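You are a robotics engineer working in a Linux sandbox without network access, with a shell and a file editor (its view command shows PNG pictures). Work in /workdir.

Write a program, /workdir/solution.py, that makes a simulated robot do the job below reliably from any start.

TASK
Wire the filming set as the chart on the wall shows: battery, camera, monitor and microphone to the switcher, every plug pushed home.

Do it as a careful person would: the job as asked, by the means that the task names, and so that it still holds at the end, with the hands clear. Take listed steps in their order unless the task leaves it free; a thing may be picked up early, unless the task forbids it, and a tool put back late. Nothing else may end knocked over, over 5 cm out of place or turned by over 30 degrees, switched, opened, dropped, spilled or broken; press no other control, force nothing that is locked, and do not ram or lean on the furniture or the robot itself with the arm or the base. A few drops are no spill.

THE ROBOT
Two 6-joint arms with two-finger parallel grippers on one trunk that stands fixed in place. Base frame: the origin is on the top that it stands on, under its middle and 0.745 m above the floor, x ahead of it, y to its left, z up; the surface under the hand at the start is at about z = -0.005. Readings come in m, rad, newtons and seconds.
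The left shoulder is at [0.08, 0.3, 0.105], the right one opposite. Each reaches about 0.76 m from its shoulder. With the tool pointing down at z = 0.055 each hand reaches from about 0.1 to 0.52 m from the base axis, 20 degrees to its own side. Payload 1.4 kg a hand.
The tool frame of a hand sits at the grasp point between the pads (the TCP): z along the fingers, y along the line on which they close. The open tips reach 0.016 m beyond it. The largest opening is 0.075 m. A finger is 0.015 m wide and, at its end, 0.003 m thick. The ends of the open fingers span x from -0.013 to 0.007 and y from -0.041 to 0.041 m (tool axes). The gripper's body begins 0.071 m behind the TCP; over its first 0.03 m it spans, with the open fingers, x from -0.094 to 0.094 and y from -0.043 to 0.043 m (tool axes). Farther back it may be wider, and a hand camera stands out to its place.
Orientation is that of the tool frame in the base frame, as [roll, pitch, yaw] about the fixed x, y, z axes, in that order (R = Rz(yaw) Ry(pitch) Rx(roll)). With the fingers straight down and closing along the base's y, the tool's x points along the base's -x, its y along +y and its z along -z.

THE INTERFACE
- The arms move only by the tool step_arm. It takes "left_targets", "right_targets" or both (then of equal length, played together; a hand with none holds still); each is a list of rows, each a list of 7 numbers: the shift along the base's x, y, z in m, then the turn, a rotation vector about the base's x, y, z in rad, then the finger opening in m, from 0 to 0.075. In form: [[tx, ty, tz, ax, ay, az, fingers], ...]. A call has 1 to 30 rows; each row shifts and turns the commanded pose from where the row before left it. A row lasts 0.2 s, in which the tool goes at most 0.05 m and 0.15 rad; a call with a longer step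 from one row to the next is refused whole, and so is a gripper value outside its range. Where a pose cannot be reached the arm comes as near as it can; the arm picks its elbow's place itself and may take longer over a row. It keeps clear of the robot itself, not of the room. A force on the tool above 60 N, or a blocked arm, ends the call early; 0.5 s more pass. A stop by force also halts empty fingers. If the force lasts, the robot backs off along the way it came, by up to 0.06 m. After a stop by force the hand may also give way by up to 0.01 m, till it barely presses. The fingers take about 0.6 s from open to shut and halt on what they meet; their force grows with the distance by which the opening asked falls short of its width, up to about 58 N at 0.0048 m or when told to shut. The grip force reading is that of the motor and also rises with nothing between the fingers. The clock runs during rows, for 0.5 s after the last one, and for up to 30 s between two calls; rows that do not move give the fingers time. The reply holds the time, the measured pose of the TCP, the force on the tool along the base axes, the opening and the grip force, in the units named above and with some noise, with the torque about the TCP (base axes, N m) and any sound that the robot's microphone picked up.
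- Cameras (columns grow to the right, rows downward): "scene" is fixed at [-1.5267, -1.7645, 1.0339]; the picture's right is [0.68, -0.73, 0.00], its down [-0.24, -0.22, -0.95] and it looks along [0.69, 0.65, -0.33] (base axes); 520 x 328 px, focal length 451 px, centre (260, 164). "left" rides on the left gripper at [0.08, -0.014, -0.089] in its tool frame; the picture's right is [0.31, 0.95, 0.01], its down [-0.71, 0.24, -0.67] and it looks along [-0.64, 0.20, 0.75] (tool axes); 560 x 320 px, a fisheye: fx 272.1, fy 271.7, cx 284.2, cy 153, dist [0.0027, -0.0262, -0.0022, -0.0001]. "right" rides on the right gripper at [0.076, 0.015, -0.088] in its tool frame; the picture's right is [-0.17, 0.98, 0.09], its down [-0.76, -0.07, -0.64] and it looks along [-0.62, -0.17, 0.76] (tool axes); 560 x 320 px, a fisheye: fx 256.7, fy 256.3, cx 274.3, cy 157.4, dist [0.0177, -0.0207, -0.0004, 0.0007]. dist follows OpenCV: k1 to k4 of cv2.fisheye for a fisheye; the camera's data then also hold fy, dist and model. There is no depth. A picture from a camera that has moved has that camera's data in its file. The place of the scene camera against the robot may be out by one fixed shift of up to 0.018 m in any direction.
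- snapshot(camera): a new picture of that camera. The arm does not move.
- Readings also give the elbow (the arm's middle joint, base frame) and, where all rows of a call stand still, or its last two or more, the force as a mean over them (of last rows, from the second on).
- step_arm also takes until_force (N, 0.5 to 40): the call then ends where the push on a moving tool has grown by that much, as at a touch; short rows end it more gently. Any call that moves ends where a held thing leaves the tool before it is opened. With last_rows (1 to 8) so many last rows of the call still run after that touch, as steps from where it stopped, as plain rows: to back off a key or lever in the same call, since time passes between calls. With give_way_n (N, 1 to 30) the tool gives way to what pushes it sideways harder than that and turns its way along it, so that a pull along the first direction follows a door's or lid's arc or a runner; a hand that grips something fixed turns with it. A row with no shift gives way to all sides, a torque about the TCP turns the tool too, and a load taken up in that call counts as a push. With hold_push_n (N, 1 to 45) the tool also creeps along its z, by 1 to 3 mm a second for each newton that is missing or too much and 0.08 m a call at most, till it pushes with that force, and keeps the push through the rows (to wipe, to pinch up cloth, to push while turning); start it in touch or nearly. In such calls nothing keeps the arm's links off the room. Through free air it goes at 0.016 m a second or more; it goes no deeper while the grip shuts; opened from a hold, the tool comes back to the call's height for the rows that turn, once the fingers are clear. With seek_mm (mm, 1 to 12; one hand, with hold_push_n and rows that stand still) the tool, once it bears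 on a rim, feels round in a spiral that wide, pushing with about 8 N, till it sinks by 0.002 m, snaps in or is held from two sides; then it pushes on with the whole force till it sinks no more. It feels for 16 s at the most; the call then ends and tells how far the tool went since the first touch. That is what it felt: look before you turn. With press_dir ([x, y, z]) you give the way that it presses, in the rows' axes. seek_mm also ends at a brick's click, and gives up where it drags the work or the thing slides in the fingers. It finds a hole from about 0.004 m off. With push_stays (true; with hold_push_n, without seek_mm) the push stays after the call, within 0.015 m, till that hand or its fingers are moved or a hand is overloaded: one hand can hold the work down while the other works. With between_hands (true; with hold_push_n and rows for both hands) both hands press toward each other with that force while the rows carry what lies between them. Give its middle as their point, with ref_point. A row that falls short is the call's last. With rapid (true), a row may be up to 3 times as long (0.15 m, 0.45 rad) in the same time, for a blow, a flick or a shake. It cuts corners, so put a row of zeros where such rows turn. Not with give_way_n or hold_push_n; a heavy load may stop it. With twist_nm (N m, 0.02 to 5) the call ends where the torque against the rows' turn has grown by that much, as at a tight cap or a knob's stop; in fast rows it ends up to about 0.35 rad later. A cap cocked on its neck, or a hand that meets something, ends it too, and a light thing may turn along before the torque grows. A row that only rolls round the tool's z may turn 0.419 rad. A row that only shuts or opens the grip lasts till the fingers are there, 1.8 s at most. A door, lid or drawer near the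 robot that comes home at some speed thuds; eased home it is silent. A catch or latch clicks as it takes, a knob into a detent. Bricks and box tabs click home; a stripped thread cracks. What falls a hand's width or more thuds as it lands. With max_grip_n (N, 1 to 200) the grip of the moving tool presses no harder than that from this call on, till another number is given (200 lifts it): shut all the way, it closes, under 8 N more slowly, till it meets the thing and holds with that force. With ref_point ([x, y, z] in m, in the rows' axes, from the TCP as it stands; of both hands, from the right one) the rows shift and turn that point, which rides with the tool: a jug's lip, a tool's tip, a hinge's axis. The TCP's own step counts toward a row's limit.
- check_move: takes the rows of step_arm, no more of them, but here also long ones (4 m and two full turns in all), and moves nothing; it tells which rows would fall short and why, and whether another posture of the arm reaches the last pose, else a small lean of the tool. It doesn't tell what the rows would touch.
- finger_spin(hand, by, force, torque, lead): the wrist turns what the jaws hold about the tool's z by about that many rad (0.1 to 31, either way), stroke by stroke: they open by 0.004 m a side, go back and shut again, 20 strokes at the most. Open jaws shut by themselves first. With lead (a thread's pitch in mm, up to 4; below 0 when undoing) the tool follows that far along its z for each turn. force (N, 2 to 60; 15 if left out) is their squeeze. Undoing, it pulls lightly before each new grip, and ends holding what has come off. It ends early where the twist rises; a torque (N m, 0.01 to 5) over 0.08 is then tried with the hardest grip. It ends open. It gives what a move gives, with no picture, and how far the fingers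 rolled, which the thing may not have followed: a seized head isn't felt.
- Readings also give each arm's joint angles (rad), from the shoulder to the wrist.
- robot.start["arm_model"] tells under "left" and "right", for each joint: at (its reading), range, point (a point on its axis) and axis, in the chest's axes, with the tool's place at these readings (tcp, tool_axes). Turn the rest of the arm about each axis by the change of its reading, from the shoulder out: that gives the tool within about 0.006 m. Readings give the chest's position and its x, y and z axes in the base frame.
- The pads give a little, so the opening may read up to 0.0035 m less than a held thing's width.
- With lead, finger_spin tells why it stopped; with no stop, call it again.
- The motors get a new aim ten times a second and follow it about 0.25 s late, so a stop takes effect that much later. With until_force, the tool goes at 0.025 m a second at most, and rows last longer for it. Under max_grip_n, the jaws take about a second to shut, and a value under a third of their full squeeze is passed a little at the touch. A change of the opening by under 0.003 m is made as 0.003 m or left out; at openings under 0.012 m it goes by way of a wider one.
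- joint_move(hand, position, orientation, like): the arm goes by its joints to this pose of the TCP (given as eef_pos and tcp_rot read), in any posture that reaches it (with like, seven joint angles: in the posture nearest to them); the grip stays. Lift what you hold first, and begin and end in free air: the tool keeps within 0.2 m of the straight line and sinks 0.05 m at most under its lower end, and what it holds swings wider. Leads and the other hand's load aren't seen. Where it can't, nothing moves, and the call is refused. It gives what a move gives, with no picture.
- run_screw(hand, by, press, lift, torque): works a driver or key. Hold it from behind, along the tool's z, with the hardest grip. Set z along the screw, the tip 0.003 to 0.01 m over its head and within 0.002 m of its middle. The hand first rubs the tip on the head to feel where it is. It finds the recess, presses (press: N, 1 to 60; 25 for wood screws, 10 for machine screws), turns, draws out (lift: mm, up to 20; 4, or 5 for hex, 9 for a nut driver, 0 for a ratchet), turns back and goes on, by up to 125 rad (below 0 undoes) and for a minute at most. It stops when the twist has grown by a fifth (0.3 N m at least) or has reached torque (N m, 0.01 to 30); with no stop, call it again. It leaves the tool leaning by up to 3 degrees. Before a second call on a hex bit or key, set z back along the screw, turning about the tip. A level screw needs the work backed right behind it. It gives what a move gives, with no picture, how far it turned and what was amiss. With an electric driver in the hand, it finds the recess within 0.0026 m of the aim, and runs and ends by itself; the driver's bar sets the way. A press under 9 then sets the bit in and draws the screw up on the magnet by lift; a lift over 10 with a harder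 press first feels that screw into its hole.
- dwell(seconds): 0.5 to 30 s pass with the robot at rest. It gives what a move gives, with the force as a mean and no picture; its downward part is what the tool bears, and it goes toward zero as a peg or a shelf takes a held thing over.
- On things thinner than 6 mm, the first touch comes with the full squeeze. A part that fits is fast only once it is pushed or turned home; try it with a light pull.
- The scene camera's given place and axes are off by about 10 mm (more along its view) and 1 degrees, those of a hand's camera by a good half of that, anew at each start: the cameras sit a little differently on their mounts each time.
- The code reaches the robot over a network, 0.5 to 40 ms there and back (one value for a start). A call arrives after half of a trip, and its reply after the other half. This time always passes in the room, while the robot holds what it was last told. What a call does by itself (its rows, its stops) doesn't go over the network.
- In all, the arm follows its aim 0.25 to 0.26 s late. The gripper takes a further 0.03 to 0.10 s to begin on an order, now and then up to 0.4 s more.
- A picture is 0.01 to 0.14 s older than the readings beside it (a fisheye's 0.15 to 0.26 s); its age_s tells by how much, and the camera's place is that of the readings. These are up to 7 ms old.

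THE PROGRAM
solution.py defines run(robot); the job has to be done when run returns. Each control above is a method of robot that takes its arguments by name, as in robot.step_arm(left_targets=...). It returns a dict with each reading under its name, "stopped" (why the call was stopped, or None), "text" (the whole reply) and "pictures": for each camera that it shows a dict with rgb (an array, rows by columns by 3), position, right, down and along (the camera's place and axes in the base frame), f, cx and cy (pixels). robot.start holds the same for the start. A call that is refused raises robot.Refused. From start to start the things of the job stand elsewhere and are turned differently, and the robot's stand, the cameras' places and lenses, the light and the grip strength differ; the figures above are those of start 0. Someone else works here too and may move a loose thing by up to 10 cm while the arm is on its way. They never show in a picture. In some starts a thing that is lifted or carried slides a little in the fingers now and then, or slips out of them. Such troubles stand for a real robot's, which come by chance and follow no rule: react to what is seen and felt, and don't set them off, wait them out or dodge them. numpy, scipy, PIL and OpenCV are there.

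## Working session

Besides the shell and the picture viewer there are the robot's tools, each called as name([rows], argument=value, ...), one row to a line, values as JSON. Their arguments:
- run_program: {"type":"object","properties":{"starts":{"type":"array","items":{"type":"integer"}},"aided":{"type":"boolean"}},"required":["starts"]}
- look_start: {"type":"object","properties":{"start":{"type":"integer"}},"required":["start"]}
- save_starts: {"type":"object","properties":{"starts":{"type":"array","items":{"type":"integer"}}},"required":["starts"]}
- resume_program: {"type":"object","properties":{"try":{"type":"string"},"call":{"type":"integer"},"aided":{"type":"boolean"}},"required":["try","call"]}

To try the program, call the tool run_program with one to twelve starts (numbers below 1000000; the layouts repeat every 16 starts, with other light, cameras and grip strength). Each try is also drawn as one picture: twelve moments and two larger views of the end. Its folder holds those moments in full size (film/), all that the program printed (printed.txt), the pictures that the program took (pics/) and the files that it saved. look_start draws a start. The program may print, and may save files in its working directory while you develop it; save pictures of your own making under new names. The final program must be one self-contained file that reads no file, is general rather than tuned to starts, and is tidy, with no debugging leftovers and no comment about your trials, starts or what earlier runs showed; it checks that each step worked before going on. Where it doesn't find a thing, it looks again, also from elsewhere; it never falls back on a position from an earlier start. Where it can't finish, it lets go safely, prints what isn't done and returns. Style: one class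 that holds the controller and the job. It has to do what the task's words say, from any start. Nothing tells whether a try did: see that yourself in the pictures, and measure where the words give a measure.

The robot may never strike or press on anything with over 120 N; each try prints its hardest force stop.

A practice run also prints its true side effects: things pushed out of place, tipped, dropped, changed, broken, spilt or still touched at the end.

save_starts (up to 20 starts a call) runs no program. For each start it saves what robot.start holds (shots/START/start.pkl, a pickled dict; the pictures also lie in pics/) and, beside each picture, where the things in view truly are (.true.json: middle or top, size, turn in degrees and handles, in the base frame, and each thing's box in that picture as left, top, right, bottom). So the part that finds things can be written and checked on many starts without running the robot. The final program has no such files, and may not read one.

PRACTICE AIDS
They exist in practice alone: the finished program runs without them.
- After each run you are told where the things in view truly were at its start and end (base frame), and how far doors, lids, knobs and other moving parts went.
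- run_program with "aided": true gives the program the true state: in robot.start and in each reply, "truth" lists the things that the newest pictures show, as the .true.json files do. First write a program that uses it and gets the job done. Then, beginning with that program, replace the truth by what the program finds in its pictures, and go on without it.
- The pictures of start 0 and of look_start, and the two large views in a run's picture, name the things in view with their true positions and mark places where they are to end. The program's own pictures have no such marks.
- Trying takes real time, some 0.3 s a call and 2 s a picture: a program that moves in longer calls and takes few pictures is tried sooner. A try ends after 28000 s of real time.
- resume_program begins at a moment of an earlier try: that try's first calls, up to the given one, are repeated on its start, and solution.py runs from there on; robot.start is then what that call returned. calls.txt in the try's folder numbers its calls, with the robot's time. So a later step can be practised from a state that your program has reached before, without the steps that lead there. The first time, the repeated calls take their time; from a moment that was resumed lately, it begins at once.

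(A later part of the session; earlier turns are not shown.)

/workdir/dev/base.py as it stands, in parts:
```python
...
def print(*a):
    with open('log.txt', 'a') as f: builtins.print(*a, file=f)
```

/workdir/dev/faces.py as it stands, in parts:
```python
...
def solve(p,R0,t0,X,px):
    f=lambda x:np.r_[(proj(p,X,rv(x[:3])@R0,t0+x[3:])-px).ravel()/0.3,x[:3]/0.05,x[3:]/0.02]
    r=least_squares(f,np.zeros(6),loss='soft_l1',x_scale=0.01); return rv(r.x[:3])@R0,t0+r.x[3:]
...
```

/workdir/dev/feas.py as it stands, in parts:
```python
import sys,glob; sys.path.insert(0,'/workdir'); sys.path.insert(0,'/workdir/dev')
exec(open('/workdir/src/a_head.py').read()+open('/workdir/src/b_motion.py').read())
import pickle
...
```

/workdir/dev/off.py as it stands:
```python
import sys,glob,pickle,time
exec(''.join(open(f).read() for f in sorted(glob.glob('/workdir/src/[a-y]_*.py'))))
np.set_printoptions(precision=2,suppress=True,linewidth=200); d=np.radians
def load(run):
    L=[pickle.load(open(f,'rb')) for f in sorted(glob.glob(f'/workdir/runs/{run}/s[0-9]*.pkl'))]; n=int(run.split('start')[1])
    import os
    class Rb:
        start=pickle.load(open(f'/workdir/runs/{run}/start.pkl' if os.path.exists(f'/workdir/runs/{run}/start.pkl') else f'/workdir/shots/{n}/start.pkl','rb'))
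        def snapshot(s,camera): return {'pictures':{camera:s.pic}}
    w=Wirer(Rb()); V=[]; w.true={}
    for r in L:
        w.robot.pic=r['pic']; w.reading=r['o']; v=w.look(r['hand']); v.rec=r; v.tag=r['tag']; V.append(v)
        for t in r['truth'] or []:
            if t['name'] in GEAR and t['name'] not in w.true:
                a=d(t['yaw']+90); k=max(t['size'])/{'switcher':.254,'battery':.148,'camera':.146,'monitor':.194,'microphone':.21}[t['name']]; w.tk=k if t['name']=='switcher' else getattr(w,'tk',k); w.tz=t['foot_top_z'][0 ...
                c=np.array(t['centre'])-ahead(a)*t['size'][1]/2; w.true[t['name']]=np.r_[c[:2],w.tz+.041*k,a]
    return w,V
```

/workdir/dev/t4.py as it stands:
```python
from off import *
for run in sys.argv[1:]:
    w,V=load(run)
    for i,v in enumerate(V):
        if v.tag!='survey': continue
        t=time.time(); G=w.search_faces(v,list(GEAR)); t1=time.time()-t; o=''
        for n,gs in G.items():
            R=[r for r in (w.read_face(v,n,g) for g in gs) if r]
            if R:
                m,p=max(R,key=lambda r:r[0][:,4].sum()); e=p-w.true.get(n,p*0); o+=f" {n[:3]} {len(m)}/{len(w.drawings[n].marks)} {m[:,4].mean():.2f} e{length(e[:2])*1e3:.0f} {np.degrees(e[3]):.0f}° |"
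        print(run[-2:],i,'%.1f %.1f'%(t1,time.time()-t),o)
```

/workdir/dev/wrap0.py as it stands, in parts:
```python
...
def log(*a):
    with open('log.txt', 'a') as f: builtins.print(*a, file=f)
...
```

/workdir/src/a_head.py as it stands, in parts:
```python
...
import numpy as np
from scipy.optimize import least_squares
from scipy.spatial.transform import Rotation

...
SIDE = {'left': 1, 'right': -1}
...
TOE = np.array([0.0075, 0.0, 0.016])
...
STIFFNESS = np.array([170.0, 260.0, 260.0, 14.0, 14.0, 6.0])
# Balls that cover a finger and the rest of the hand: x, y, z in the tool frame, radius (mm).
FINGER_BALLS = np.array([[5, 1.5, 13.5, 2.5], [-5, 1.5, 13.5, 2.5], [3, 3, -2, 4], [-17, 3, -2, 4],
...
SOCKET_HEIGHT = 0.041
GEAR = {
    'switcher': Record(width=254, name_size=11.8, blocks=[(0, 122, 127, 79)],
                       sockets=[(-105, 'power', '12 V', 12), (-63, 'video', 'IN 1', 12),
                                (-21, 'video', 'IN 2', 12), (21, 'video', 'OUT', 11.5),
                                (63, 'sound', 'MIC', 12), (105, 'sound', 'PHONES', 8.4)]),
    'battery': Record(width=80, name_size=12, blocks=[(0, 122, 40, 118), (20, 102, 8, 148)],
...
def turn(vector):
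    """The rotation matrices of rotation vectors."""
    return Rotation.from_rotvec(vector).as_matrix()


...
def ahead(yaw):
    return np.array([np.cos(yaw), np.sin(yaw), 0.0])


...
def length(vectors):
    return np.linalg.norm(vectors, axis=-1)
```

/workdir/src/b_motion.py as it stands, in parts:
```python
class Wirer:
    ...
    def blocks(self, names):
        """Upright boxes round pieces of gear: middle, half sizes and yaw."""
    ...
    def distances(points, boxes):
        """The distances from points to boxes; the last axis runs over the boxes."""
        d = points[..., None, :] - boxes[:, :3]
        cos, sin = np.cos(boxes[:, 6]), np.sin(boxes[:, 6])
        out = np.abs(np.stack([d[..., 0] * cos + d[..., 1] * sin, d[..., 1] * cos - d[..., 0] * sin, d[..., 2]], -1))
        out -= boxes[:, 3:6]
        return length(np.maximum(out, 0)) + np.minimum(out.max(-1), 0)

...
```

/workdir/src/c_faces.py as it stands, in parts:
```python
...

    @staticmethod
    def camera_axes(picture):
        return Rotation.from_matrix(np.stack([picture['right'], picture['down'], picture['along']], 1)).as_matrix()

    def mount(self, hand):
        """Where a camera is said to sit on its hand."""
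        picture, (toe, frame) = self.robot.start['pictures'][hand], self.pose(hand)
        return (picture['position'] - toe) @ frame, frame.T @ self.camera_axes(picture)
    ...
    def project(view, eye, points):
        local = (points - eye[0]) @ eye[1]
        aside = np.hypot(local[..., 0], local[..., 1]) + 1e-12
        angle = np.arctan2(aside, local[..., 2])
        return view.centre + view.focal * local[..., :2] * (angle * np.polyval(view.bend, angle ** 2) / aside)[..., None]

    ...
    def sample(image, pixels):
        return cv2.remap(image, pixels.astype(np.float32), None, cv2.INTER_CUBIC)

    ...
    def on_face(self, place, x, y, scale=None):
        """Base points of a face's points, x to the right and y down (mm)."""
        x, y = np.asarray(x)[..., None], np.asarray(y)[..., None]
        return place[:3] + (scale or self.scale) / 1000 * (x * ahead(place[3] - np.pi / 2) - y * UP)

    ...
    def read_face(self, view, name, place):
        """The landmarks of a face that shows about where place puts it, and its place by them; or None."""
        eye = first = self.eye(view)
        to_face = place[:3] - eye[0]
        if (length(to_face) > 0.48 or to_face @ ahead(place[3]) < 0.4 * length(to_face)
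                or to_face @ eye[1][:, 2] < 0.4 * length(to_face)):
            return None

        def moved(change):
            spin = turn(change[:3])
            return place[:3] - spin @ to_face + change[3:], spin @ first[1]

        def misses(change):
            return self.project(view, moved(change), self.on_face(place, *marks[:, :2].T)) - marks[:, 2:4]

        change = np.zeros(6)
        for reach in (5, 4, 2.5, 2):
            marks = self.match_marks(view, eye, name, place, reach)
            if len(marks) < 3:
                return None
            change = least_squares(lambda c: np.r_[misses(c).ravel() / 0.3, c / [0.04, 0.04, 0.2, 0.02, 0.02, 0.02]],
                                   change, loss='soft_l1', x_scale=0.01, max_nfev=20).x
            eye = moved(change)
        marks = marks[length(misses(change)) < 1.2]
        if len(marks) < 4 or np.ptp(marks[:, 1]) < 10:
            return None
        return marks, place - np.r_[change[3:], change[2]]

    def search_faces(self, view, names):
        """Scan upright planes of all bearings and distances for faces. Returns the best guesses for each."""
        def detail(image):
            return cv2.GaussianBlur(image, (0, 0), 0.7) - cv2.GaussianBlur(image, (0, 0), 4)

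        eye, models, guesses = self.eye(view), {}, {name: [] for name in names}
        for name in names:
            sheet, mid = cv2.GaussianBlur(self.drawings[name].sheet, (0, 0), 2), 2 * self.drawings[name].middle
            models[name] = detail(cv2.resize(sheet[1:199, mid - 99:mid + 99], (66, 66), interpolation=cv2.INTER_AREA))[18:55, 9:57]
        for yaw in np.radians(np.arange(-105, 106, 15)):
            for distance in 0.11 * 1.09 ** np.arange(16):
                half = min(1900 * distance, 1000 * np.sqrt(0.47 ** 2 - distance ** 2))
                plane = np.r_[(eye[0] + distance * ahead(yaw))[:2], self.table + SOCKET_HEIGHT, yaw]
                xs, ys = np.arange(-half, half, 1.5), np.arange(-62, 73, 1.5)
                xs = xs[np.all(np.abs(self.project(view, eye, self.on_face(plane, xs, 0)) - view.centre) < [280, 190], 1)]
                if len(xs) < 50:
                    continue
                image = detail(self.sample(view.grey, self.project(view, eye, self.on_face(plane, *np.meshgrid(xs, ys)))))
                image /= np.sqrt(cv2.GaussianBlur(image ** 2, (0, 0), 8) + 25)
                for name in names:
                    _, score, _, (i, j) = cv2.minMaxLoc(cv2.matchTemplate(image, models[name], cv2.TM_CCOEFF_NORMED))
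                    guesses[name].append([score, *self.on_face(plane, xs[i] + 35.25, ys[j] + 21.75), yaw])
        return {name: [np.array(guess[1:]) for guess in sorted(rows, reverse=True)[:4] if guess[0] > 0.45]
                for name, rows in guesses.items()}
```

View /workdir/view/a.png

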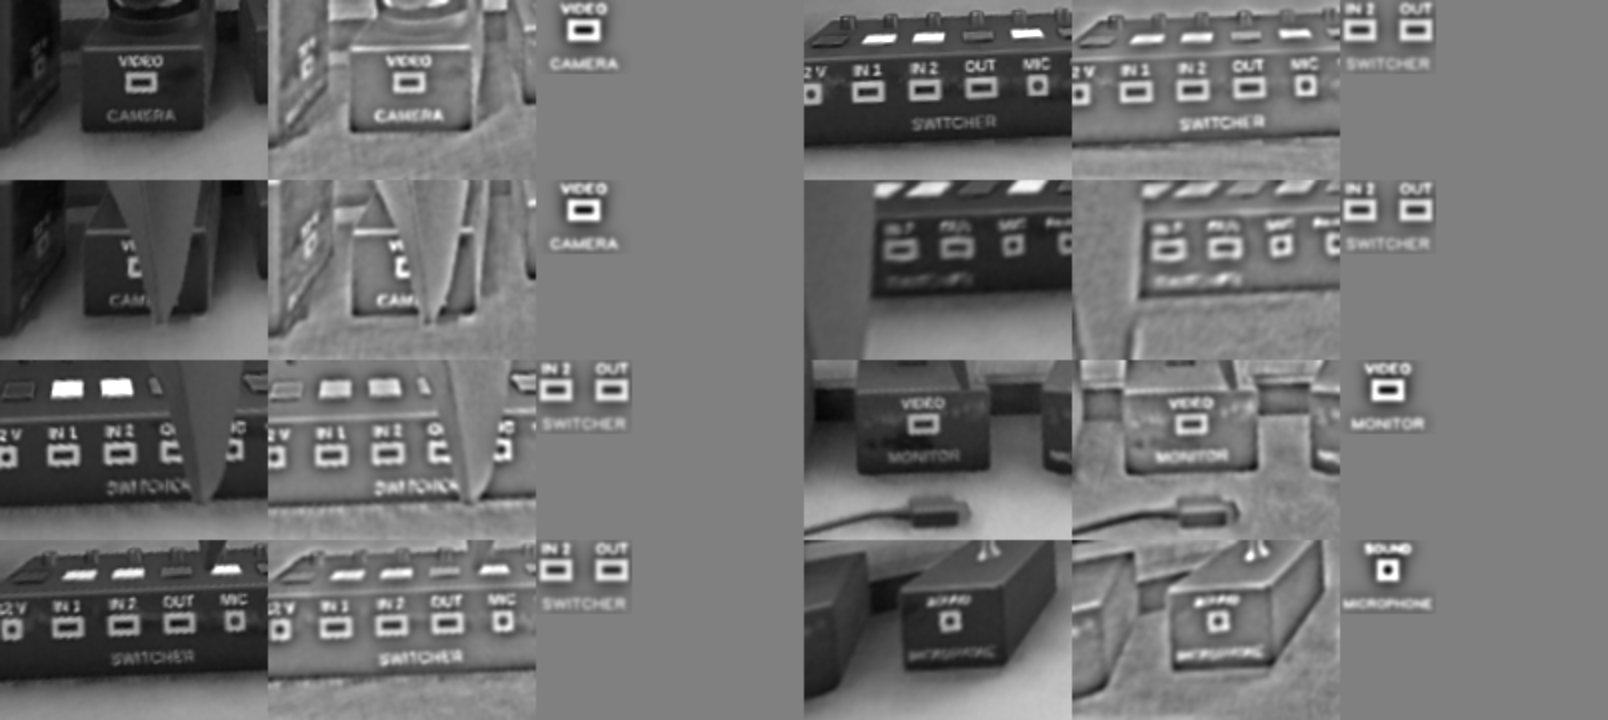

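```bash
cd /workdir && python3 - <<'E'
s=open('src/c_faces.py').read()
s=s.replace('''                for name in names:
                    _, score, _, (i, j) = cv2.minMaxLoc(cv2.matchTemplate(image, models[name], cv2.TM_CCOEFF_NORMED))
''','''                energy = np.sqrt(cv2.matchTemplate(image ** 2 + 0.02, np.ones((37, 48), np.float32), cv2.TM_CCORR))
                for name, model in models.items():
                    scores = cv2.matchTemplate(image, model / np.linalg.norm(model), cv2.TM_CCORR) / energy
                    _, score, _, (i, j) = cv2.minMaxLoc(scores)
''')
open('src/c_faces.py','w').write(s)
E
cd dev; (python3 t4.py 016_start4 016_start5 016_start0 >/tmp/a & python3 t4.py 016_start7 016_start13 016_start1 > /tmp/b; wait; cat /tmp/a /tmp/b)
```

```text
t4 0 1.0 1.5  swi 6/18 0.89 e56 0° | cam 6/6 0.95 e21 -3° | mon 5/6 0.92 e440 11° |
t4 1 1.0 1.7  swi 14/18 0.93 e22 -3° | cam 6/6 0.93 e12 -3° | mon 4/6 0.91 e435 15° | mic 4/8 0.86 e582 5° |
t4 2 1.0 1.4  swi 14/18 0.90 e5 -3° |
t4 3 1.0 1.7  swi 18/18 0.95 e21 -2° | cam 6/6 0.94 e11 -2° | mon 5/6 0.92 e435 11° |
t4 4 1.0 1.7  swi 16/18 0.92 e9 -2° | cam 6/6 0.94 e12 -1° | mon 6/6 0.94 e8 -4° |
t4 11 0.9 1.7  swi 18/18 0.95 e10 1° | cam 5/6 0.88 e432 -11° | mon 6/6 0.95 e7 1° | mic 8/8 0.96 e8 0° |
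t4 12 1.0 1.8  swi 5/18 0.89 e46 -0° | cam 4/6 0.89 e432 -4° | mon 6/6 0.92 e4 -0° | mic 8/8 0.93 e6 0° |
t4 13 1.0 1.7  swi 16/18 0.89 e5 -0° | cam 5/6 0.89 e428 -13° | mon 6/6 0.96 e2 -1° | mic 8/8 0.96 e0 0° |
t4 14 1.0 1.8  swi 18/18 0.94 e1 0° | cam 4/6 0.92 e437 -8° | mon 6/6 0.96 e8 -1° | mic 8/8 0.94 e10 -0° |
t4 15 0.9 1.7  swi 18/18 0.93 e8 1° | cam 5/6 0.91 e4 2° | mon 6/6 0.96 e5 -0° |
t5 0 1.0 1.8  swi 18/18 0.92 e8 0° | cam 6/6 0.91 e5 1° | mon 5/6 0.87 e437 -5° |
t5 1 1.1 1.5  swi 11/18 0.88 e7 0° |
t5 2 1.1 1.8  swi 8/18 0.85 e10 1° | cam 6/6 0.90 e15 1° | mon 4/6 0.87 e9 -6° |
t5 3 1.1 1.9  swi 18/18 0.92 e8 1° | cam 6/6 0.88 e12 1° | mon 6/6 0.94 e13 -1° | mic 8/8 0.92 e9 -2° |
t5 4 1.1 1.9  swi 18/18 0.91 e13 1° | cam 5/6 0.86 e461 -0° | mon 6/6 0.92 e10 -2° | mic 6/8 0.93 e9 -2° |
t5 9 1.1 1.7  mon 6/6 0.96 e10 1° | mic 8/8 0.93 e9 -0° |
t5 10 1.1 1.6  cam 4/6 0.85 e560 -29° | mic 8/8 0.93 e12 3° |
t5 11 1.1 1.6  swi 13/18 0.90 e11 1° | mon 4/6 0.82 e20 -4° | mic 8/8 0.96 e19 2° |
t5 12 1.1 1.9  swi 16/18 0.95 e7 3° | cam 5/6 0.90 e429 3° | mon 6/6 0.95 e14 0° | mic 8/8 0.95 e17 3° |
t5 13 1.1 1.9  swi 18/18 0.92 e11 1° | cam 4/6 0.93 e433 14° | mon 6/6 0.95 e11 -1° | mic 8/8 0.97 e16 0° |
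t0 0 0.9 1.8  swi 15/18 0.95 e14 2° | bat 5/5 0.94 e24 2° | cam 6/6 0.97 e31 2° | mon 5/6 0.92 e430 11° | mic 4/8 0.86 e667 64° |
t0 1 1.1 1.8  bat 5/5 0.92 e29 3° | cam 6/6 0.91 e38 -0° | mon 5/6 0.89 e440 8° | mic 4/8 0.85 e675 58° |
t0 2 1.0 1.9  swi 14/18 0.92 e35 3° | bat 5/5 0.95 e44 2° | cam 6/6 0.92 e43 3° | mon 5/6 0.93 e455 11° |
t0 3 1.0 1.9  swi 18/18 0.95 e24 3° | bat 5/5 0.95 e20 1° | cam 6/6 0.93 e28 4° | mon 6/6 0.89 e442 6° | mic 4/8 0.86 e678 74° |
t0 4 1.0 1.9  swi 18/18 0.93 e32 3° | bat 5/5 0.95 e37 3° | cam 6/6 0.95 e33 3° | mon 6/6 0.95 e29 1° |
t0 11 0.9 1.7  swi 17/18 0.95 e2 -0° | cam 5/6 0.89 e423 -5° | mon 6/6 0.96 e6 -0° | mic 8/8 0.96 e12 -0° |
t0 12 1.1 1.8  swi 4/18 0.85 e184 -8° | cam 4/6 0.91 e409 -0° | mon 6/6 0.94 e11 -1° | mic 7/8 0.94 e16 -1° |
t0 13 1.0 1.8  swi 14/18 0.93 e21 -1° | cam 5/6 0.87 e410 -9° | mon 6/6 0.96 e27 -2° | mic 8/8 0.98 e29 -2° |
t0 14 0.9 1.7  swi 18/18 0.94 e23 -0° | mon 6/6 0.93 e29 -2° | mic 8/8 0.97 e31 -1° |
t0 15 0.9 1.7  swi 18/18 0.94 e25 -0° | mon 6/6 0.95 e29 -2° |
t7 0 0.9 1.8  swi 4/18 0.85 e83 -11° | bat 5/5 0.95 e27 -1° | cam 6/6 0.94 e24 -2° | mon 5/6 0.91 e433 -4° |
t7 1 1.1 1.9  bat 5/5 0.92 e33 -2° | cam 6/6 0.91 e25 -2° | mon 4/6 0.89 e423 -4° |
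t7 2 1.1 1.8  swi 15/18 0.90 e37 -0° | bat 5/5 0.95 e32 -0° | cam 6/6 0.92 e30 -1° | mon 4/6 0.91 e406 -3° | mic 4/8 0.84 e631 -42° |
t7 3 0.9 1.7  swi 18/18 0.94 e24 -1° | bat 5/5 0.94 e16 -1° | cam 6/6 0.93 e15 1° | mon 5/6 0.88 e417 -2° |
t7 4 0.9 1.7  swi 4/18 0.92 e21 5° | bat 5/5 0.95 e27 -1° | cam 6/6 0.94 e23 1° | mon 5/6 0.88 e415 1° |
t7 8 1.1 1.8  swi 17/18 0.93 e19 -1° | cam 4/6 0.92 e456 10° | mon 6/6 0.93 e27 -3° |
t7 9 1.2 1.8  swi 5/18 0.88 e23 1° | cam 4/6 0.88 e454 12° | mon 6/6 0.92 e23 -2° | mic 4/8 0.82 e205 -44° |
t7 10 1.1 1.8  swi 15/18 0.90 e32 -0° | cam 5/6 0.89 e468 3° | mon 6/6 0.95 e35 -0° |
t7 11 1.2 2.0  swi 17/18 0.92 e18 1° | cam 6/6 0.94 e16 2° | mon 6/6 0.91 e30 -2° |
t7 12 1.1 1.9  swi 18/18 0.93 e31 -1° | bat 5/5 0.93 e29 -1° | cam 6/6 0.90 e32 0° | mon 6/6 0.94 e37 -3° | mic 5/8 0.90 e766 -48° |
13 0 0.9 1.6  swi 16/18 0.95 e23 -2° | bat 4/5 0.89 e27 -4° | cam 6/6 0.95 e26 -2° | mon 5/6 0.91 e452 1° | mic 5/8 0.86 e568 59° |
13 1 1.0 1.7  swi 13/18 0.94 e29 -3° | cam 6/6 0.91 e26 -2° | mon 5/6 0.88 e436 -3° | mic 4/8 0.83 e559 59° |
13 2 1.0 1.7  swi 14/18 0.90 e17 -3° | cam 6/6 0.94 e22 -2° | mon 5/6 0.91 e431 0° | mic 5/8 0.85 e549 59° |
13 3 1.0 1.8  swi 18/18 0.94 e17 -2° | cam 6/6 0.95 e18 -1° | mon 5/6 0.90 e432 -7° | mic 4/8 0.89 e253 59° |
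13 4 0.9 1.8  swi 18/18 0.93 e10 -1° | cam 6/6 0.95 e15 0° | mon 6/6 0.94 e15 -3° |
13 12 0.9 1.7  swi 18/18 0.91 e16 2° | mon 6/6 0.91 e11 1° | mic 8/8 0.92 e15 2° |
13 13 1.0 1.6  swi 4/18 0.91 e13 3° | mon 6/6 0.90 e15 0° | mic 5/8 0.89 e15 -0° |
13 14 1.0 1.6  swi 16/18 0.90 e29 1° | mon 6/6 0.94 e31 0° | mic 8/8 0.93 e34 2° |
13 15 1.0 1.8  swi 18/18 0.92 e32 2° | cam 5/6 0.89 e33 1° | mon 6/6 0.92 e34 0° | mic 8/8 0.94 e38 3° |
13 16 1.0 1.6  swi 18/18 0.91 e26 2° | cam 5/6 0.88 e26 3° | mon 4/6 0.86 e456 3° |
t1 0 0.8 1.7  swi 16/18 0.94 e21 -0° | bat 5/5 0.93 e16 0° | cam 6/6 0.95 e16 -1° | mon 5/6 0.89 e423 25° |
t1 1 1.0 1.4  swi 16/18 0.94 e14 1° | bat 5/5 0.92 e11 0° |
t1 2 1.0 1.8  swi 4/18 0.90 e33 -2° | bat 5/5 0.95 e15 1° | cam 5/6 0.95 e13 0° |
t1 3 0.8 1.6  swi 17/18 0.95 e14 -0° | bat 5/5 0.94 e19 1° | cam 6/6 0.94 e13 0° | mon 5/6 0.88 e414 28° |
t1 4 0.8 1.5  swi 17/18 0.93 e14 0° | cam 6/6 0.95 e13 0° | mon 5/6 0.89 e409 29° |
t1 9 0.9 1.5  swi 18/18 0.94 e5 -1° | cam 4/6 0.89 e427 -26° | mon 6/6 0.93 e5 -1° | mic 8/8 0.94 e6 -1° |
t1 10 1.0 1.6  mon 5/6 0.91 e6 -1° | mic 8/8 0.94 e6 0° |
t1 11 1.0 1.7  swi 17/18 0.93 e3 -1° | cam 5/6 0.91 e5 1° | mon 6/6 0.97 e2 -1° | mic 8/8 0.97 e1 -1° |
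t1 12 0.9 1.7  swi 18/18 0.93 e4 -0° | cam 6/6 0.95 e5 -0° | mon 6/6 0.94 e4 -1° |
t1 13 0.9 1.7  swi 18/18 0.94 e3 -1° | bat 5/5 0.94 e12 -0° | cam 6/6 0.95 e3 -1° | mon 6/6 0.95 e2 -2° |
```

```bash
cd /workdir && cat >> src/c_faces.py <<'E'
    def discover(self, views, names):
        """Search views for these pieces of gear; a face goes to the piece whose drawing fits it best."""
        sightings = []
        for view in views:
            for name, guesses in self.search_faces(view, names).items():
                for marks, place in filter(None, (self.read_face(view, name, guess) for guess in guesses)):
                    sightings.append((marks[:, 4].sum() / len(self.drawings[name].marks), name, place))
        found = []
        for quality, name, place in sorted(sightings, key=lambda sighting: -sighting[0]):
            others = self.blocks(other for other in self.gear if other in found or other not in names)
            taken = others and self.distances(place[:3] + 0.05 * ahead(place[3]), np.array(others)).min() < 0.015
            if name not in found and not taken and quality > (0.55 if name == 'switcher' else 0.7):
                self.gear[name] = place
                found.append(name)
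        return found

    def calibrate(self, views):
        """Fit the arms' and cameras' errors, the gear's places and the scale to all landmarks in these views."""
        for view in views:
            for name, place in self.gear.items():
                if name not in view.marks and (reading := self.track(view, name, place)):
                    view.marks[name] = reading[0]
        views, names = [view for view in views if view.marks], list(self.gear)
        spread = np.r_[[0.03] * 6, [0.008] * 3, [0.004] * 3, 0.03, 0.1, 0.1]
        before = np.array([self.gear[name][[0, 1, 3]] for name in names])

        def unpack(x):
            places = {name: np.r_[a, b, x[30], yaw] for name, (a, b, yaw) in zip(names, x[32:].reshape(-1, 3))}
            return dict(zip(SIDE, x[:30].reshape(2, 15))), places

        def misses(x):
            errors, places = unpack(x)
            rows = [x[:30] / np.tile(spread, 2), (x[30:32] - [0.036, 1]) / [0.01, 0.05], (x[32:] - before.ravel()) / 0.1]
            for view in views:
                eye = self.eye(view, errors[view.hand])
                for name, marks in view.marks.items():
                    points = self.on_face(places[name], *marks[:, :2].T, x[31])
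                    rows.append((self.project(view, eye, points) - marks[:, 2:4]).ravel() / 0.7)
            return np.concatenate(rows)

        start = np.r_[self.error['left'], self.error['right'], self.table + SOCKET_HEIGHT * self.scale, self.scale,
                      before.ravel()]
        x = least_squares(misses, start, loss='soft_l1', f_scale=10, x_scale=0.01, max_nfev=6).x
        x = least_squares(misses, x, loss='cauchy', f_scale=1.5, x_scale=0.01, max_nfev=8).x
        self.error, self.gear = unpack(x)
        self.table, self.scale = x[30] - SOCKET_HEIGHT * x[31], x[31]
        return misses(x)

    def track(self, view, name, place):
        """Read a face that stands within a few centimetres of place."""
        eye, drawing = self.eye(view), self.drawings[name]
        xs, ys = np.arange(-drawing.middle - 29.5, drawing.middle + 30), np.arange(-69.5, 70)
        image = self.detail(self.sample(view.grey, self.project(view, eye, self.on_face(place, *np.meshgrid(xs, ys)))))
        model = self.detail(cv2.resize(drawing.sheet, None, fx=0.5, fy=0.5, interpolation=cv2.INTER_AREA))
        i, j = cv2.minMaxLoc(cv2.matchTemplate(image, cv2.GaussianBlur(model, (0, 0), 1)[26:-16, 22:-22], cv2.TM_CCORR))[3]
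        reading = self.read_face(view, name, np.r_[self.on_face(place, i - 52, j - 46), place[3]])
        return reading if reading and len(reading[0]) > 0.35 * len(drawing.marks) else None

E
python3 - <<'E'
s=open('src/c_faces.py').read()
s=s.replace('''        def detail(image):
            return cv2.GaussianBlur(image, (0, 0), 0.7) - cv2.GaussianBlur(image, (0, 0), 4)

''','').replace('''    def search_faces(''','''    @staticmethod
    def detail(image):
        """The fine detail of an image, with strong contrasts evened out."""
        image = cv2.GaussianBlur(image, (0, 0), 0.7) - cv2.GaussianBlur(image, (0, 0), 4)
        return image / np.sqrt(cv2.GaussianBlur(image ** 2, (0, 0), 8) + 25)

    def search_faces(''').replace("= detail(","= self.detail(").replace("                image /= np.sqrt(cv2.GaussianBlur(image ** 2, (0, 0), 8) + 25)\n","")
open('src/c_faces.py','w').write(s)
E
cat > dev/t6.py <<'E'
from off import *
for run in sys.argv[1:]:
    w,V=load(run); S=[v for v in V if v.tag=='survey']; t=time.time()
    w.discover([S[i] for i in (0,3,4,5,8,9)],list(GEAR)); miss=[n for n in GEAR if n not in w.gear]
    if miss: w.discover([v for v in V if v.tag in miss],miss)
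    t1=time.time()-t; w.calibrate(S); r=w.calibrate(V)[47:]*.7
    print(run,miss,len(w.gear),'t %.0f %.0f'%(t1,time.time()-t),'n',len(r)//2,'med %.2f out %d'%(np.median(abs(r)),(abs(r)>2).sum()),'k %.3f %.3f z %.1f'%(w.scale,w.tk,(w.table-w.tz)*1e3),' '.join(str(np.round((w.gear[n]-w.true[n])[[0,1,3]]*[1e3,1e3,57.3],1)) for n in GEAR if n in w.gear))
    for h in SIDE: e=w.error[h]; print('   ',np.degrees(e[:6]),np.degrees(e[6:9]),e[9:12]*1e3,e[12:]*100)
    pickle.dump((w.error,w.gear,w.table,w.scale,[v.marks for v in V]),open(f'/tmp/cal_{run}.pkl','wb'))
E
cd dev; export OMP_NUM_THREADS=1 OPENBLAS_NUM_THREADS=1; (python3 t6.py 016_start4 016_start5 016_start0 016_start9 016_start15 >/tmp/a 2>&1 & python3 t6.py 016_start7 016_start13 016_start1 016_start14 > /tmp/b 2>&1; wait; cat /tmp/a /tmp/b)
```

```text
016_start4 ['battery'] 5 t 10 17 n 386 med 0.24 out 0 k 0.977 0.992 z -1.4 [-6.1 -1.5  0.4] [-2.4 -4.1  0.9] [-5.8 -3.2  0.3] [-6.  -1.4 -0. ] [-4.6  0.2  0.2]
    [-0.32 -0.28  0.13  0.15 -0.09 -3.66] [ 0.23 -0.13 -0.01] [-12.18  -9.89   5.85] [ 3.7  -6.58 -0.28]
    [ 0.95 -0.99 -0.16  1.09 -2.31  0.29] [-0.15 -0.56 -0.07] [-1.14  6.39 -3.46] [ 4.56 -3.1  32.81]
016_start5 ['battery'] 4 t 11 17 n 393 med 0.29 out 0 k 0.991 1.008 z -2.6 [-8.7  2.   0.7] [-8.4  1.3  0.7] [-7.9  4.1 -1.1] [-6.7  4.2  0.1]
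    [ 0.22 -0.08  0.4   0.78 -0.19  0.44] [-0.11 -0.66 -0.06] [ 1.83  5.99 -3.  ] [ 3.01 -9.22 11.35]
    [-0.3  -1.13  0.72  0.14  2.27  1.84] [-0.14  0.08  0.13] [ 0.6  -1.32 -1.27] [ 5.5  -9.36  8.97]
016_start0 [] 5 t 10 18 n 455 med 0.33 out 18 k 1.017 1.031 z -8.3 [ -4.4 -16.1  -2. ] [  7.5 -20.8  -3.5] [  3.4 -17.6  -3.1] [-13.2 -13.4  -2.5] [-16.4 -11.2  -2.2]
    [-3.39  0.57  0.63 -4.35  0.72  2.86] [0.2  0.41 0.05] [-9.8   2.13  3.53] [  3.19  -9.93 -10.17]
    [-1.92  0.22  0.26  2.76 -0.85 -0.97] [-0.24 -0.48  0.02] [-1.54 -5.16  3.65] [ 3.01  5.29 44.04]
016_start9 [] 5 t 9 16 n 451 med 0.37 out 2 k 1.033 1.059 z 5.3 [-4.6  4.9  0.2] [-8.5  0.7 -0.7] [-6.2  3.   0.4] [-3.   6.4 -0.2] [-1.7  6.7 -0.3]
    [ 0.82 -1.59 -0.58  1.32 -1.35 -1.41] [ 0.07  0.07 -0.13] [-2.22  2.34 -3.3 ] [  8.18 -14.12  15.81]
    [ 0.03 -0.35 -0.76  0.78  2.1   1.32] [ 0.52  0.27 -0.01] [-0.66  8.98 -0.18] [ 3.   -1.68 19.06]
016_start15 [] 5 t 10 17 n 509 med 0.30 out 0 k 1.006 1.020 z -2.8 [-4.7 -1.3  0.6] [-3.5  0.5 -1.6] [-4.8 -0.7  0. ] [-4.9 -0.8  0.3] [-4.3  0.6  0.1]
    [-1.11  0.27  0.46 -0.35  1.95  0.14] [-0.2   0.12 -0.07] [ 6.1   2.73 -4.98] [  1.25  -2.12 -11.4 ]
    [ 0.46 -0.45 -0.2   0.53 -0.75 -2.22] [ 0.3   0.02 -0.14] [-0.13  1.74  5.6 ] [ 4.36 -4.2  13.65]
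016_start7 ['microphone'] 5 t 11 17 n 355 med 0.83 out 114 k 0.988 0.988 z -9.6 [ 7.9  8.9 -0.1] [-5.8 12.2 -0.6] [ 1.5 11.9 -1.7] [12.9  8.7 -3. ] [ 2.8 23.4 -0.3]
    [ 2.21  1.02  0.75  2.21  0.48 -0.26] [-1.09  0.57 -0.2 ] [ 9.61 -8.98  3.35] [ 0.75  0.14 -0.04]
    [ 0.44  1.25 -0.89 -2.98  3.23 -0.02] [-0.15 -0.72 -0.03] [ 0.09  0.76 12.09] [ 2.54 -0.83  0.23]
016_start13 [] 5 t 10 17 n 446 med 0.43 out 6 k 1.038 1.055 z -3.6 [-12.4  -8.   -1.1] [ -4.6 -10.8  -3.4] [-8.7 -9.6 -0.2] [-16.1  -5.6  -2.9] [-20.1  -4.5   2.3]
    [-1.37  0.18 -0.13  0.2  -0.18 -1.73] [ 0.44 -0.29 -1.22] [-2.69  1.33 -6.78] [ 4.01 -2.2   0.67]
    [-0.71  0.59  1.25  2.22 -1.08  1.21] [ 0.49 -0.34  0.79] [-0.89  3.89 -0.32] [0.49 0.65 0.48]
016_start1 [] 5 t 9 16 n 443 med 0.27 out 1 k 0.990 1.008 z -0.5 [-9.9  4.   0.3] [-11.8   2.3   0.2] [-11.8   3.9  -0.3] [-6.8  5.5  0.2] [-4.8  6.6  0.8]
    [ 0.37 -0.35 -0.27  2.55  0.1   1.04] [-0.52  0.22  0.12] [-1.31 -1.61 -5.69] [ 4.56 -2.31 26.04]
    [ 0.75 -0.96 -0.21  0.76  0.6  -0.28] [-0.22 -0.31 -0.08] [-1.7   1.87  0.77] [ 6.   -4.61 13.63]
016_start14 ['microphone'] 5 t 11 16 n 409 med 0.30 out 1 k 1.011 1.024 z -5.2 [11.4 -1.5 -0.5] [15.3 -1.2 -0.5] [13.1 -2.8 -1.5] [11.  -2.2 -1.9] [10.4 -1.3 -1.6]
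    [-0.9   0.07 -0.23 -3.71  1.77 -0.89] [-0.09 -0.5  -0.66] [-0.82  0.72  1.99] [ 2.65 -0.47  0.25]
    [ 0.14  0.16 -0.32 -2.9  -1.11 -1.11] [ 0.36  0.22 -0.93] [-0.93  3.01 -3.01] [ 3.39 -2.33  0.47]
```

```bash
cd /workdir && python3 - <<'E'
s=open('src/a_head.py').read()
s=s.replace("from scipy.optimize import least_squares\n","")
s=s.rstrip('\n')+'''


def fit(misses, start, prior, spread, tolerances):
    """Gauss-Newton fit near a prior. In each round, misses beyond that round's tolerance count less."""
    x = np.array(start, float)
    for tolerance in tolerances:
        miss = misses(x)
        slopes = np.array([misses(x + step) - miss for step in np.diag(spread) * 1e-3]) * 1e3
        weighted = slopes / (1 + (miss / tolerance) ** 2)
        x -= spread * np.linalg.solve(weighted @ slopes.T + np.eye(len(x)), weighted @ miss + (x - prior) / spread)
    return x


'''
open('src/a_head.py','w').write(s)
s=open('src/c_faces.py').read()
a=s.index("            change = least_squares("); b=s.index("            eye = moved(change)")
s=s[:a]+"            change = fit(lambda c: misses(c).ravel() / 0.3, change, 0, np.r_[0.04, 0.04, 0.2, [0.02] * 3], (20, 6, 2, 2))\n"+s[b:]
a=s.index("        spread = np.r_[[0.03]"); b=s.index("        self.error, self.gear = unpack(x)")
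s=s[:a]+'''        places = np.ravel([self.gear[name][[0, 1, 3]] for name in names])

        def unpack(x):
            return (dict(zip(SIDE, x[:30].reshape(2, 15))),
                    {name: np.r_[a, b, x[30], yaw] for name, (a, b, yaw) in zip(names, x[32:].reshape(-1, 3))})

        def misses(x):
            (errors, gear), rows = unpack(x), []
            for view in views:
                eye = self.eye(view, errors[view.hand])
                for name, marks in view.marks.items():
                    rows.append(self.project(view, eye, self.on_face(gear[name], *marks[:, :2].T, x[31])) - marks[:, 2:4])
            return np.concatenate(rows).ravel() / 0.7

        x = fit(misses, np.r_[*self.error.values(), self.table + SOCKET_HEIGHT * self.scale, self.scale, places],
                np.r_[USUAL_ERROR, USUAL_ERROR, 0.036, 1, places],
                np.r_[ERROR_SPREAD, ERROR_SPREAD, 0.01, 0.05, [PLACE_SPREAD, PLACE_SPREAD, PLACE_SPREAD*10] * len(names)], (100, 20, 5, 2, 1.5, 1.5))
'''+s[b:]
open('src/c_faces.py','w').write(s)
s=open('src/a_head.py').read()
s=s.replace("# Balls that cover a finger","""# An arm's errors: six joint zeros, the camera's turn and shift on its mount, and three sags.
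USUAL_ERROR = np.r_[np.zeros(12), 0.03, 0.0, 0.0]
ERROR_SPREAD = np.r_[[0.03] * 6, [0.008] * 3, [0.004] * 3, 0.03, 0.1, 0.1]
PLACE_SPREAD = 0.1
# Balls that cover a finger""")
open('src/a_head.py','w').write(s)
s=open('dev/t6.py').read().replace("[47:]","")
open('dev/t6.py','w').write(s)
E
cd dev; export OMP_NUM_THREADS=1 OPENBLAS_NUM_THREADS=1; (python3 t6.py 016_start4 016_start5 016_start0 016_start9 016_start15 >/tmp/a 2>&1 & python3 t6.py 016_start7 016_start13 016_start1 016_start14 > /tmp/b 2>&1; wait; cat /tmp/a /tmp/b)
```

```text
016_start4 ['battery'] 5 t 9 14 n 400 med 0.24 out 0 k 0.977 0.992 z -1.4 [-6.1 -1.3  0.4] [-2.7 -3.8  1.4] [-5.8 -3.1  0.4] [-5.8 -1.3 -0. ] [-4.2  0.1  0.2]
    [-0.31 -0.35  0.11  0.19 -0.07 -3.71] [ 0.24 -0.14  0.04] [-12.08  -9.73   6.13] [ 3.86 -6.47  2.26]
    [ 0.98 -0.76 -0.17  1.04 -2.29  0.39] [-0.12 -0.55 -0.14] [-0.89  6.16 -3.84] [ 4.11 -3.35 27.94]
016_start5 ['battery'] 4 t 8 12 n 395 med 0.29 out 0 k 0.991 1.008 z -2.5 [-8.7  2.   0.7] [-8.4  1.3  0.7] [-7.9  4.2 -1.1] [-6.7  4.3  0.1]
    [ 0.22 -0.11  0.37  0.79 -0.2   0.52] [-0.11 -0.64 -0.14] [ 1.73  5.8  -3.08] [ 3.14 -9.3  10.89]
    [-0.29 -1.13  0.71  0.15  2.27  1.8 ] [-0.13  0.09  0.17] [ 0.57 -1.24 -1.35] [ 5.5  -9.47  8.42]
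016_start0 [] 5 t 7 11 n 450 med 0.33 out 14 k 1.016 1.031 z -6.2 [ -4.6 -15.6  -2. ] [  7.4 -20.6  -3.6] [  3.4 -17.3  -3.1] [-13.6 -13.   -2.5] [-16.7 -10.7  -2.2]
    [-3.38  0.34  0.35 -4.09  0.72  2.8 ] [0.19 0.44 0.16] [-9.95  2.47  3.05] [  3.76 -11.51 -12.28]
    [-1.87  0.26  0.22  2.8  -0.79 -0.97] [-0.15 -0.43  0.06] [-1.96 -4.81  2.14] [ 2.71  4.26 33.23]
016_start9 [] 5 t 7 11 n 459 med 0.37 out 2 k 1.033 1.059 z 5.5 [-4.8  5.   0.2] [-8.8  0.5 -0.7] [-6.5  3.   0.3] [-3.1  6.5 -0.1] [-1.6  6.7 -0.2]
    [ 0.81 -1.61 -0.64  1.37 -1.36 -1.36] [ 0.09  0.07 -0.15] [-2.35  2.33 -3.41] [  8.32 -13.78  15.99]
    [ 0.05 -0.38 -0.78  0.79  2.11  1.44] [ 0.52  0.29 -0.15] [-0.7   8.62 -0.29] [ 3.15 -1.9  18.17]
016_start15 [] 5 t 8 12 n 508 med 0.30 out 0 k 1.006 1.020 z -2.7 [-4.8 -1.3  0.6] [-3.5  0.4 -1.6] [-4.7 -0.7  0. ] [-4.9 -0.8  0.3] [-4.3  0.6  0.1]
    [-1.1   0.22  0.45 -0.35  1.95  0.17] [-0.19  0.12 -0.09] [ 6.02  2.7  -5.03] [  1.37  -2.12 -11.36]
    [ 0.46 -0.45 -0.19  0.52 -0.75 -2.16] [ 0.3   0.03 -0.2 ] [-0.14  1.61  5.46] [ 4.35 -4.38 12.65]
016_start7 ['microphone'] 5 t 10 14 n 394 med 0.26 out 4 k 0.967 0.988 z -6.3 [-5.3 19.1  3.4] [-20.1  12.    2.5] [-15.6  16.    3. ] [ 5.3 22.7  2.1] [-5.2  4.  -0.5]
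    [ 3.03 -0.07  1.5   3.14 -0.26 -0.4 ] [-0.16  0.35  0.11] [ 7.49 -5.91  2.43] [ 1.77  0.27 22.55]
    [ 2.08 -0.67  0.18 -3.38  3.14 -0.11] [-0.25  0.5  -0.13] [-7.1   3.03  8.47] [  6.35 -11.19   9.19]
016_start13 [] 5 t 7 12 n 477 med 0.36 out 2 k 1.037 1.055 z -3.6 [-12.8  -6.5  -0.9] [ -5.3 -10.   -0.8] [-10.   -8.3  -1.4] [-15.7  -4.5  -1.7] [-19.3  -3.5   0.1]
    [-1.29 -0.35 -0.05  0.43 -0.1  -2.69] [ 0.52 -0.33 -0.28] [-2.5   3.42 -6.03] [ 5.14 -7.12 12.59]
    [-0.35  0.36  0.9   2.54 -1.14  2.04] [ 0.56 -0.48  0.07] [-1.17  2.44  1.56] [ 1.38  3.43 18.16]
016_start1 [] 5 t 7 11 n 458 med 0.27 out 1 k 0.990 1.008 z -0.3 [-9.8  4.   0.3] [-11.7   2.4   0.2] [-11.7   3.9  -0.4] [-6.8  5.4  0.2] [-4.8  6.6  0.8]
    [ 0.38 -0.31 -0.26  2.51  0.08  1.04] [-0.53  0.25  0.13] [-1.32 -1.62 -6.1 ] [ 4.5  -2.91 21.85]
    [ 0.75 -0.96 -0.21  0.75  0.6  -0.27] [-0.22 -0.3  -0.08] [-1.73  1.88  0.61] [ 5.96 -4.86 12.51]
016_start14 ['microphone'] 5 t 8 12 n 443 med 0.29 out 1 k 1.009 1.024 z -3.4 [10.2 -3.2 -0.7] [15.1 -3.1 -0.3] [12.4 -4.5  0. ] [ 9.  -3.5 -1.1] [ 8.8 -1.9 -0.9]
    [-1.25 -0.45 -0.53 -3.34  1.82 -1.47] [-0.13 -0.59 -0.14] [-1.45  1.44  2.55] [ 4.04 -1.76 11.48]
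    [ 0.15 -0.49 -0.25 -2.83 -1.12 -1.8 ] [ 0.33  0.39 -0.24] [-1.64  3.9  -4.45] [  5.11 -10.99  -4.68]
```

```bash
cd /workdir/dev; cat > t7.py <<'E'
from off import *
ims=[]
for n in (0,4,7,9,13,15):
    run=f'016_start{n}'; w,V=load(run); w.error,w.gear,w.table,w.scale,M=pickle.load(open(f'/tmp/cal_{run}.pkl','rb')); row=[]
    for h in SIDE:
        vs=[v for v in V if v.hand==h]; v=vs[0]; g=np.median([v.rgb.mean(2) for v in vs],0); e=w.error[h]; off,ax=w.mounts[h]
        for s in (1,-1):
            hh=v.opening/2; P=np.array([(.0075,s*(hh+.003+.2*.02),-.004),(.0075,s*(hh+.003),.016),(.0075,s*hh,.016),(-.0075,s*hh,.016),(-.02,s*hh,0)])-TOE
            u=w.project(v,(off+e[9:12],turn(e[6:9])@ax),P); u0=w.project(v,(off,ax),P); c=(u[2]+[0,10]).astype(int)
            im=cv2.resize(g[c[1]-30:c[1]+30,c[0]-30:c[0]+30],None,fx=3.5,fy=3.5,interpolation=cv2.INTER_CUBIC); im=cv2.cvtColor(cv2.normalize(im,None,0,255,cv2.NORM_MINMAX).astype(np.uint8),8)
            for q,col in((u,(0,255,0)),(u0,(0,0,255))): cv2.polylines(im,[((q-c+30.5)*3.5).astype(np.int32)],False,col,1)
            row.append(im[::-1,::-1])
    ims.append(np.hstack(row))
cv2.imwrite('../view/a.png',np.hstack([np.vstack(ims[:3]),np.vstack(ims[3:])]))
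E
python3 t7.py
```

```text
(no output)
```

View /workdir/view/a.png

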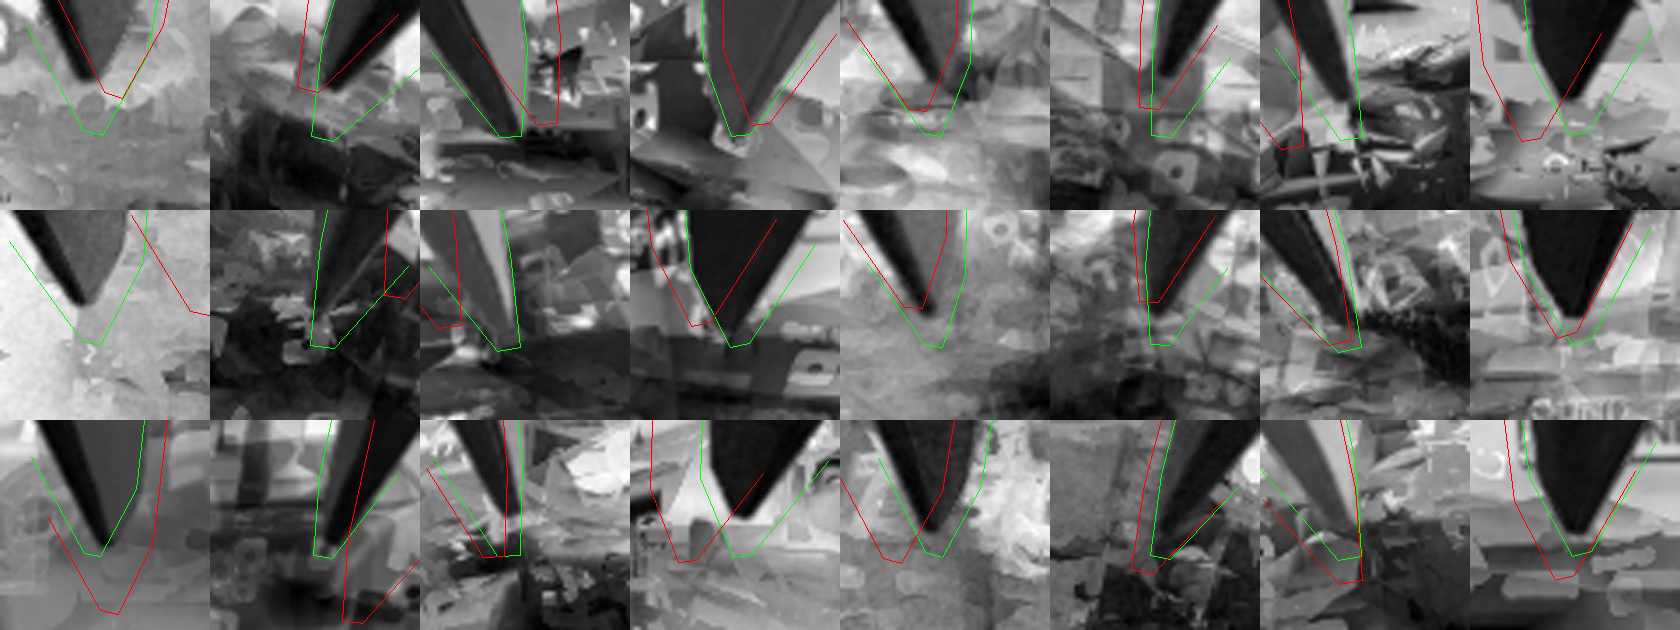

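```bash
cd /workdir && python3 - <<'E'
s=open('src/c_faces.py').read()
s=s.replace('''    def calibrate(self, views):''','''    def find_toes(self, hand, views):
        """The pixels of the open fingers' toes: where the fingertips' edges show in all these views."""
        views = [view for view in views if view.hand == hand]
        slopes = np.array([np.gradient(np.log(view.rgb.mean(2) + 10))[::-1] for view in views])
        toes = []
        for side in (1, -1):
            corners = self.project(views[0], self.mounts[hand], (FINGERTIP + [0, WIDE / 2, 0]) * [1, side, 1])
            left, top = corners[0].astype(int) - 80
            score = np.zeros((160, 160), np.float32)
            for a, b in corners[[[0, 1], [1, 2], [0, 3], [3, 4]]] - corners[0]:
                across = np.array([b[1] - a[1], a[0] - b[0]]) / length(b - a)
                patch = slopes[:, :, top:top + 160, left:left + 160]
                edge = np.mean(np.tensordot(across, patch, (0, 1)) ** 2 / (np.sum(patch ** 2, 1) + 0.05 ** 2) ** 0.7, 0)
                for point in np.linspace(a, b, int(length(b - a)) + 2):
                    score += cv2.getRectSubPix(edge.astype(np.float32), (160, 160), point + 79.5)
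            best = cv2.minMaxLoc(cv2.resize(score[40:120, 40:120], None, fx=4, fy=4, interpolation=cv2.INTER_CUBIC))[3]
            toes.append((np.array(best) - 1.5) / 4 + [left + 40, top + 40])
        return np.array(toes)

    def calibrate(self, views):''')
open('src/c_faces.py','w').write(s)
s=open('src/a_head.py').read()
s=s.replace("# Balls that cover a finger","""WIDE = 0.075
# A fingertip's corners, from the toe: the toe, its outside, up the back, the front corner, up the front.
FINGERTIP = np.array([[0, 0, 0], [0, 2, 0], [0, 5.5, -22], [-13, 0, 0], [-22, 0, -12]]) / 1000
# Balls that cover a finger""")
open('src/a_head.py','w').write(s)
E
cd dev; cat > t7.py <<'E'
from off import *
ims=[];D=[]
for n in (0,4,7,9,13,15,1,5):
    run=f'016_start{n}'; w,V=load(run); w.error,w.gear,w.table,w.scale,M=pickle.load(open(f'/tmp/cal_{run}.pkl','rb')); row=[]
    for h in SIDE:
        vs=[v for v in V if v.hand==h]; v=vs[0]; g=np.mean([np.hypot(*np.gradient(np.log(v.rgb.mean(2)+10)))**.6 for v in vs],0); e=w.error[h]; off,ax=w.mounts[h]; T=w.find_toes(h,V)
        for s,t in zip((1,-1),T):
            P=(FINGERTIP+[0,WIDE/2,0])*[1,s,1]
            u=w.project(v,(off+e[9:12],turn(e[6:9])@ax),P); D.append(t-u[0]); u+=t-u[0]; c=(u[0]+[0,20]).astype(int)
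            im=cv2.resize(g[c[1]-30:c[1]+30,c[0]-30:c[0]+30],None,fx=3.5,fy=3.5,interpolation=cv2.INTER_CUBIC); im=cv2.cvtColor(cv2.normalize(im,None,0,255,cv2.NORM_MINMAX).astype(np.uint8),8)
            cv2.polylines(im,[((u[[2,1,0,3,4]]-c+30.5)*3.5).astype(np.int32)],False,(0,0,255),1)
            row.append(im[::-1,::-1])
    ims.append(np.hstack(row))
print(np.reshape(D,(-1,8)))
cv2.imwrite('../view/a.png',np.hstack([np.vstack(ims[:4]),np.vstack(ims[4:])]))
E
python3 t7.py
```

```text
[[ 2.48 12.72 -1.78 10.81 -1.01 -4.19  0.3  -1.  ]
 [ 2.9   6.95  0.09  9.59  2.5   4.54  1.48  2.46]
 [-3.28  1.92 -2.67  3.76 -0.55  8.82 -0.45  9.08]
 [-0.56 15.04 -1.63 15.98  2.12 10.46  1.58  8.19]
 [ 1.47  8.31 -0.2   7.69  0.01  5.16  0.79  5.77]
 [ 1.42  6.83 -1.06  5.47  0.4   4.98  0.31  4.83]
 [-0.68  6.31 -1.03  7.22  1.25  5.23  0.65  4.75]
 [ 2.09  5.74  1.45  4.13  1.57  7.48  0.59  8.6 ]]
```

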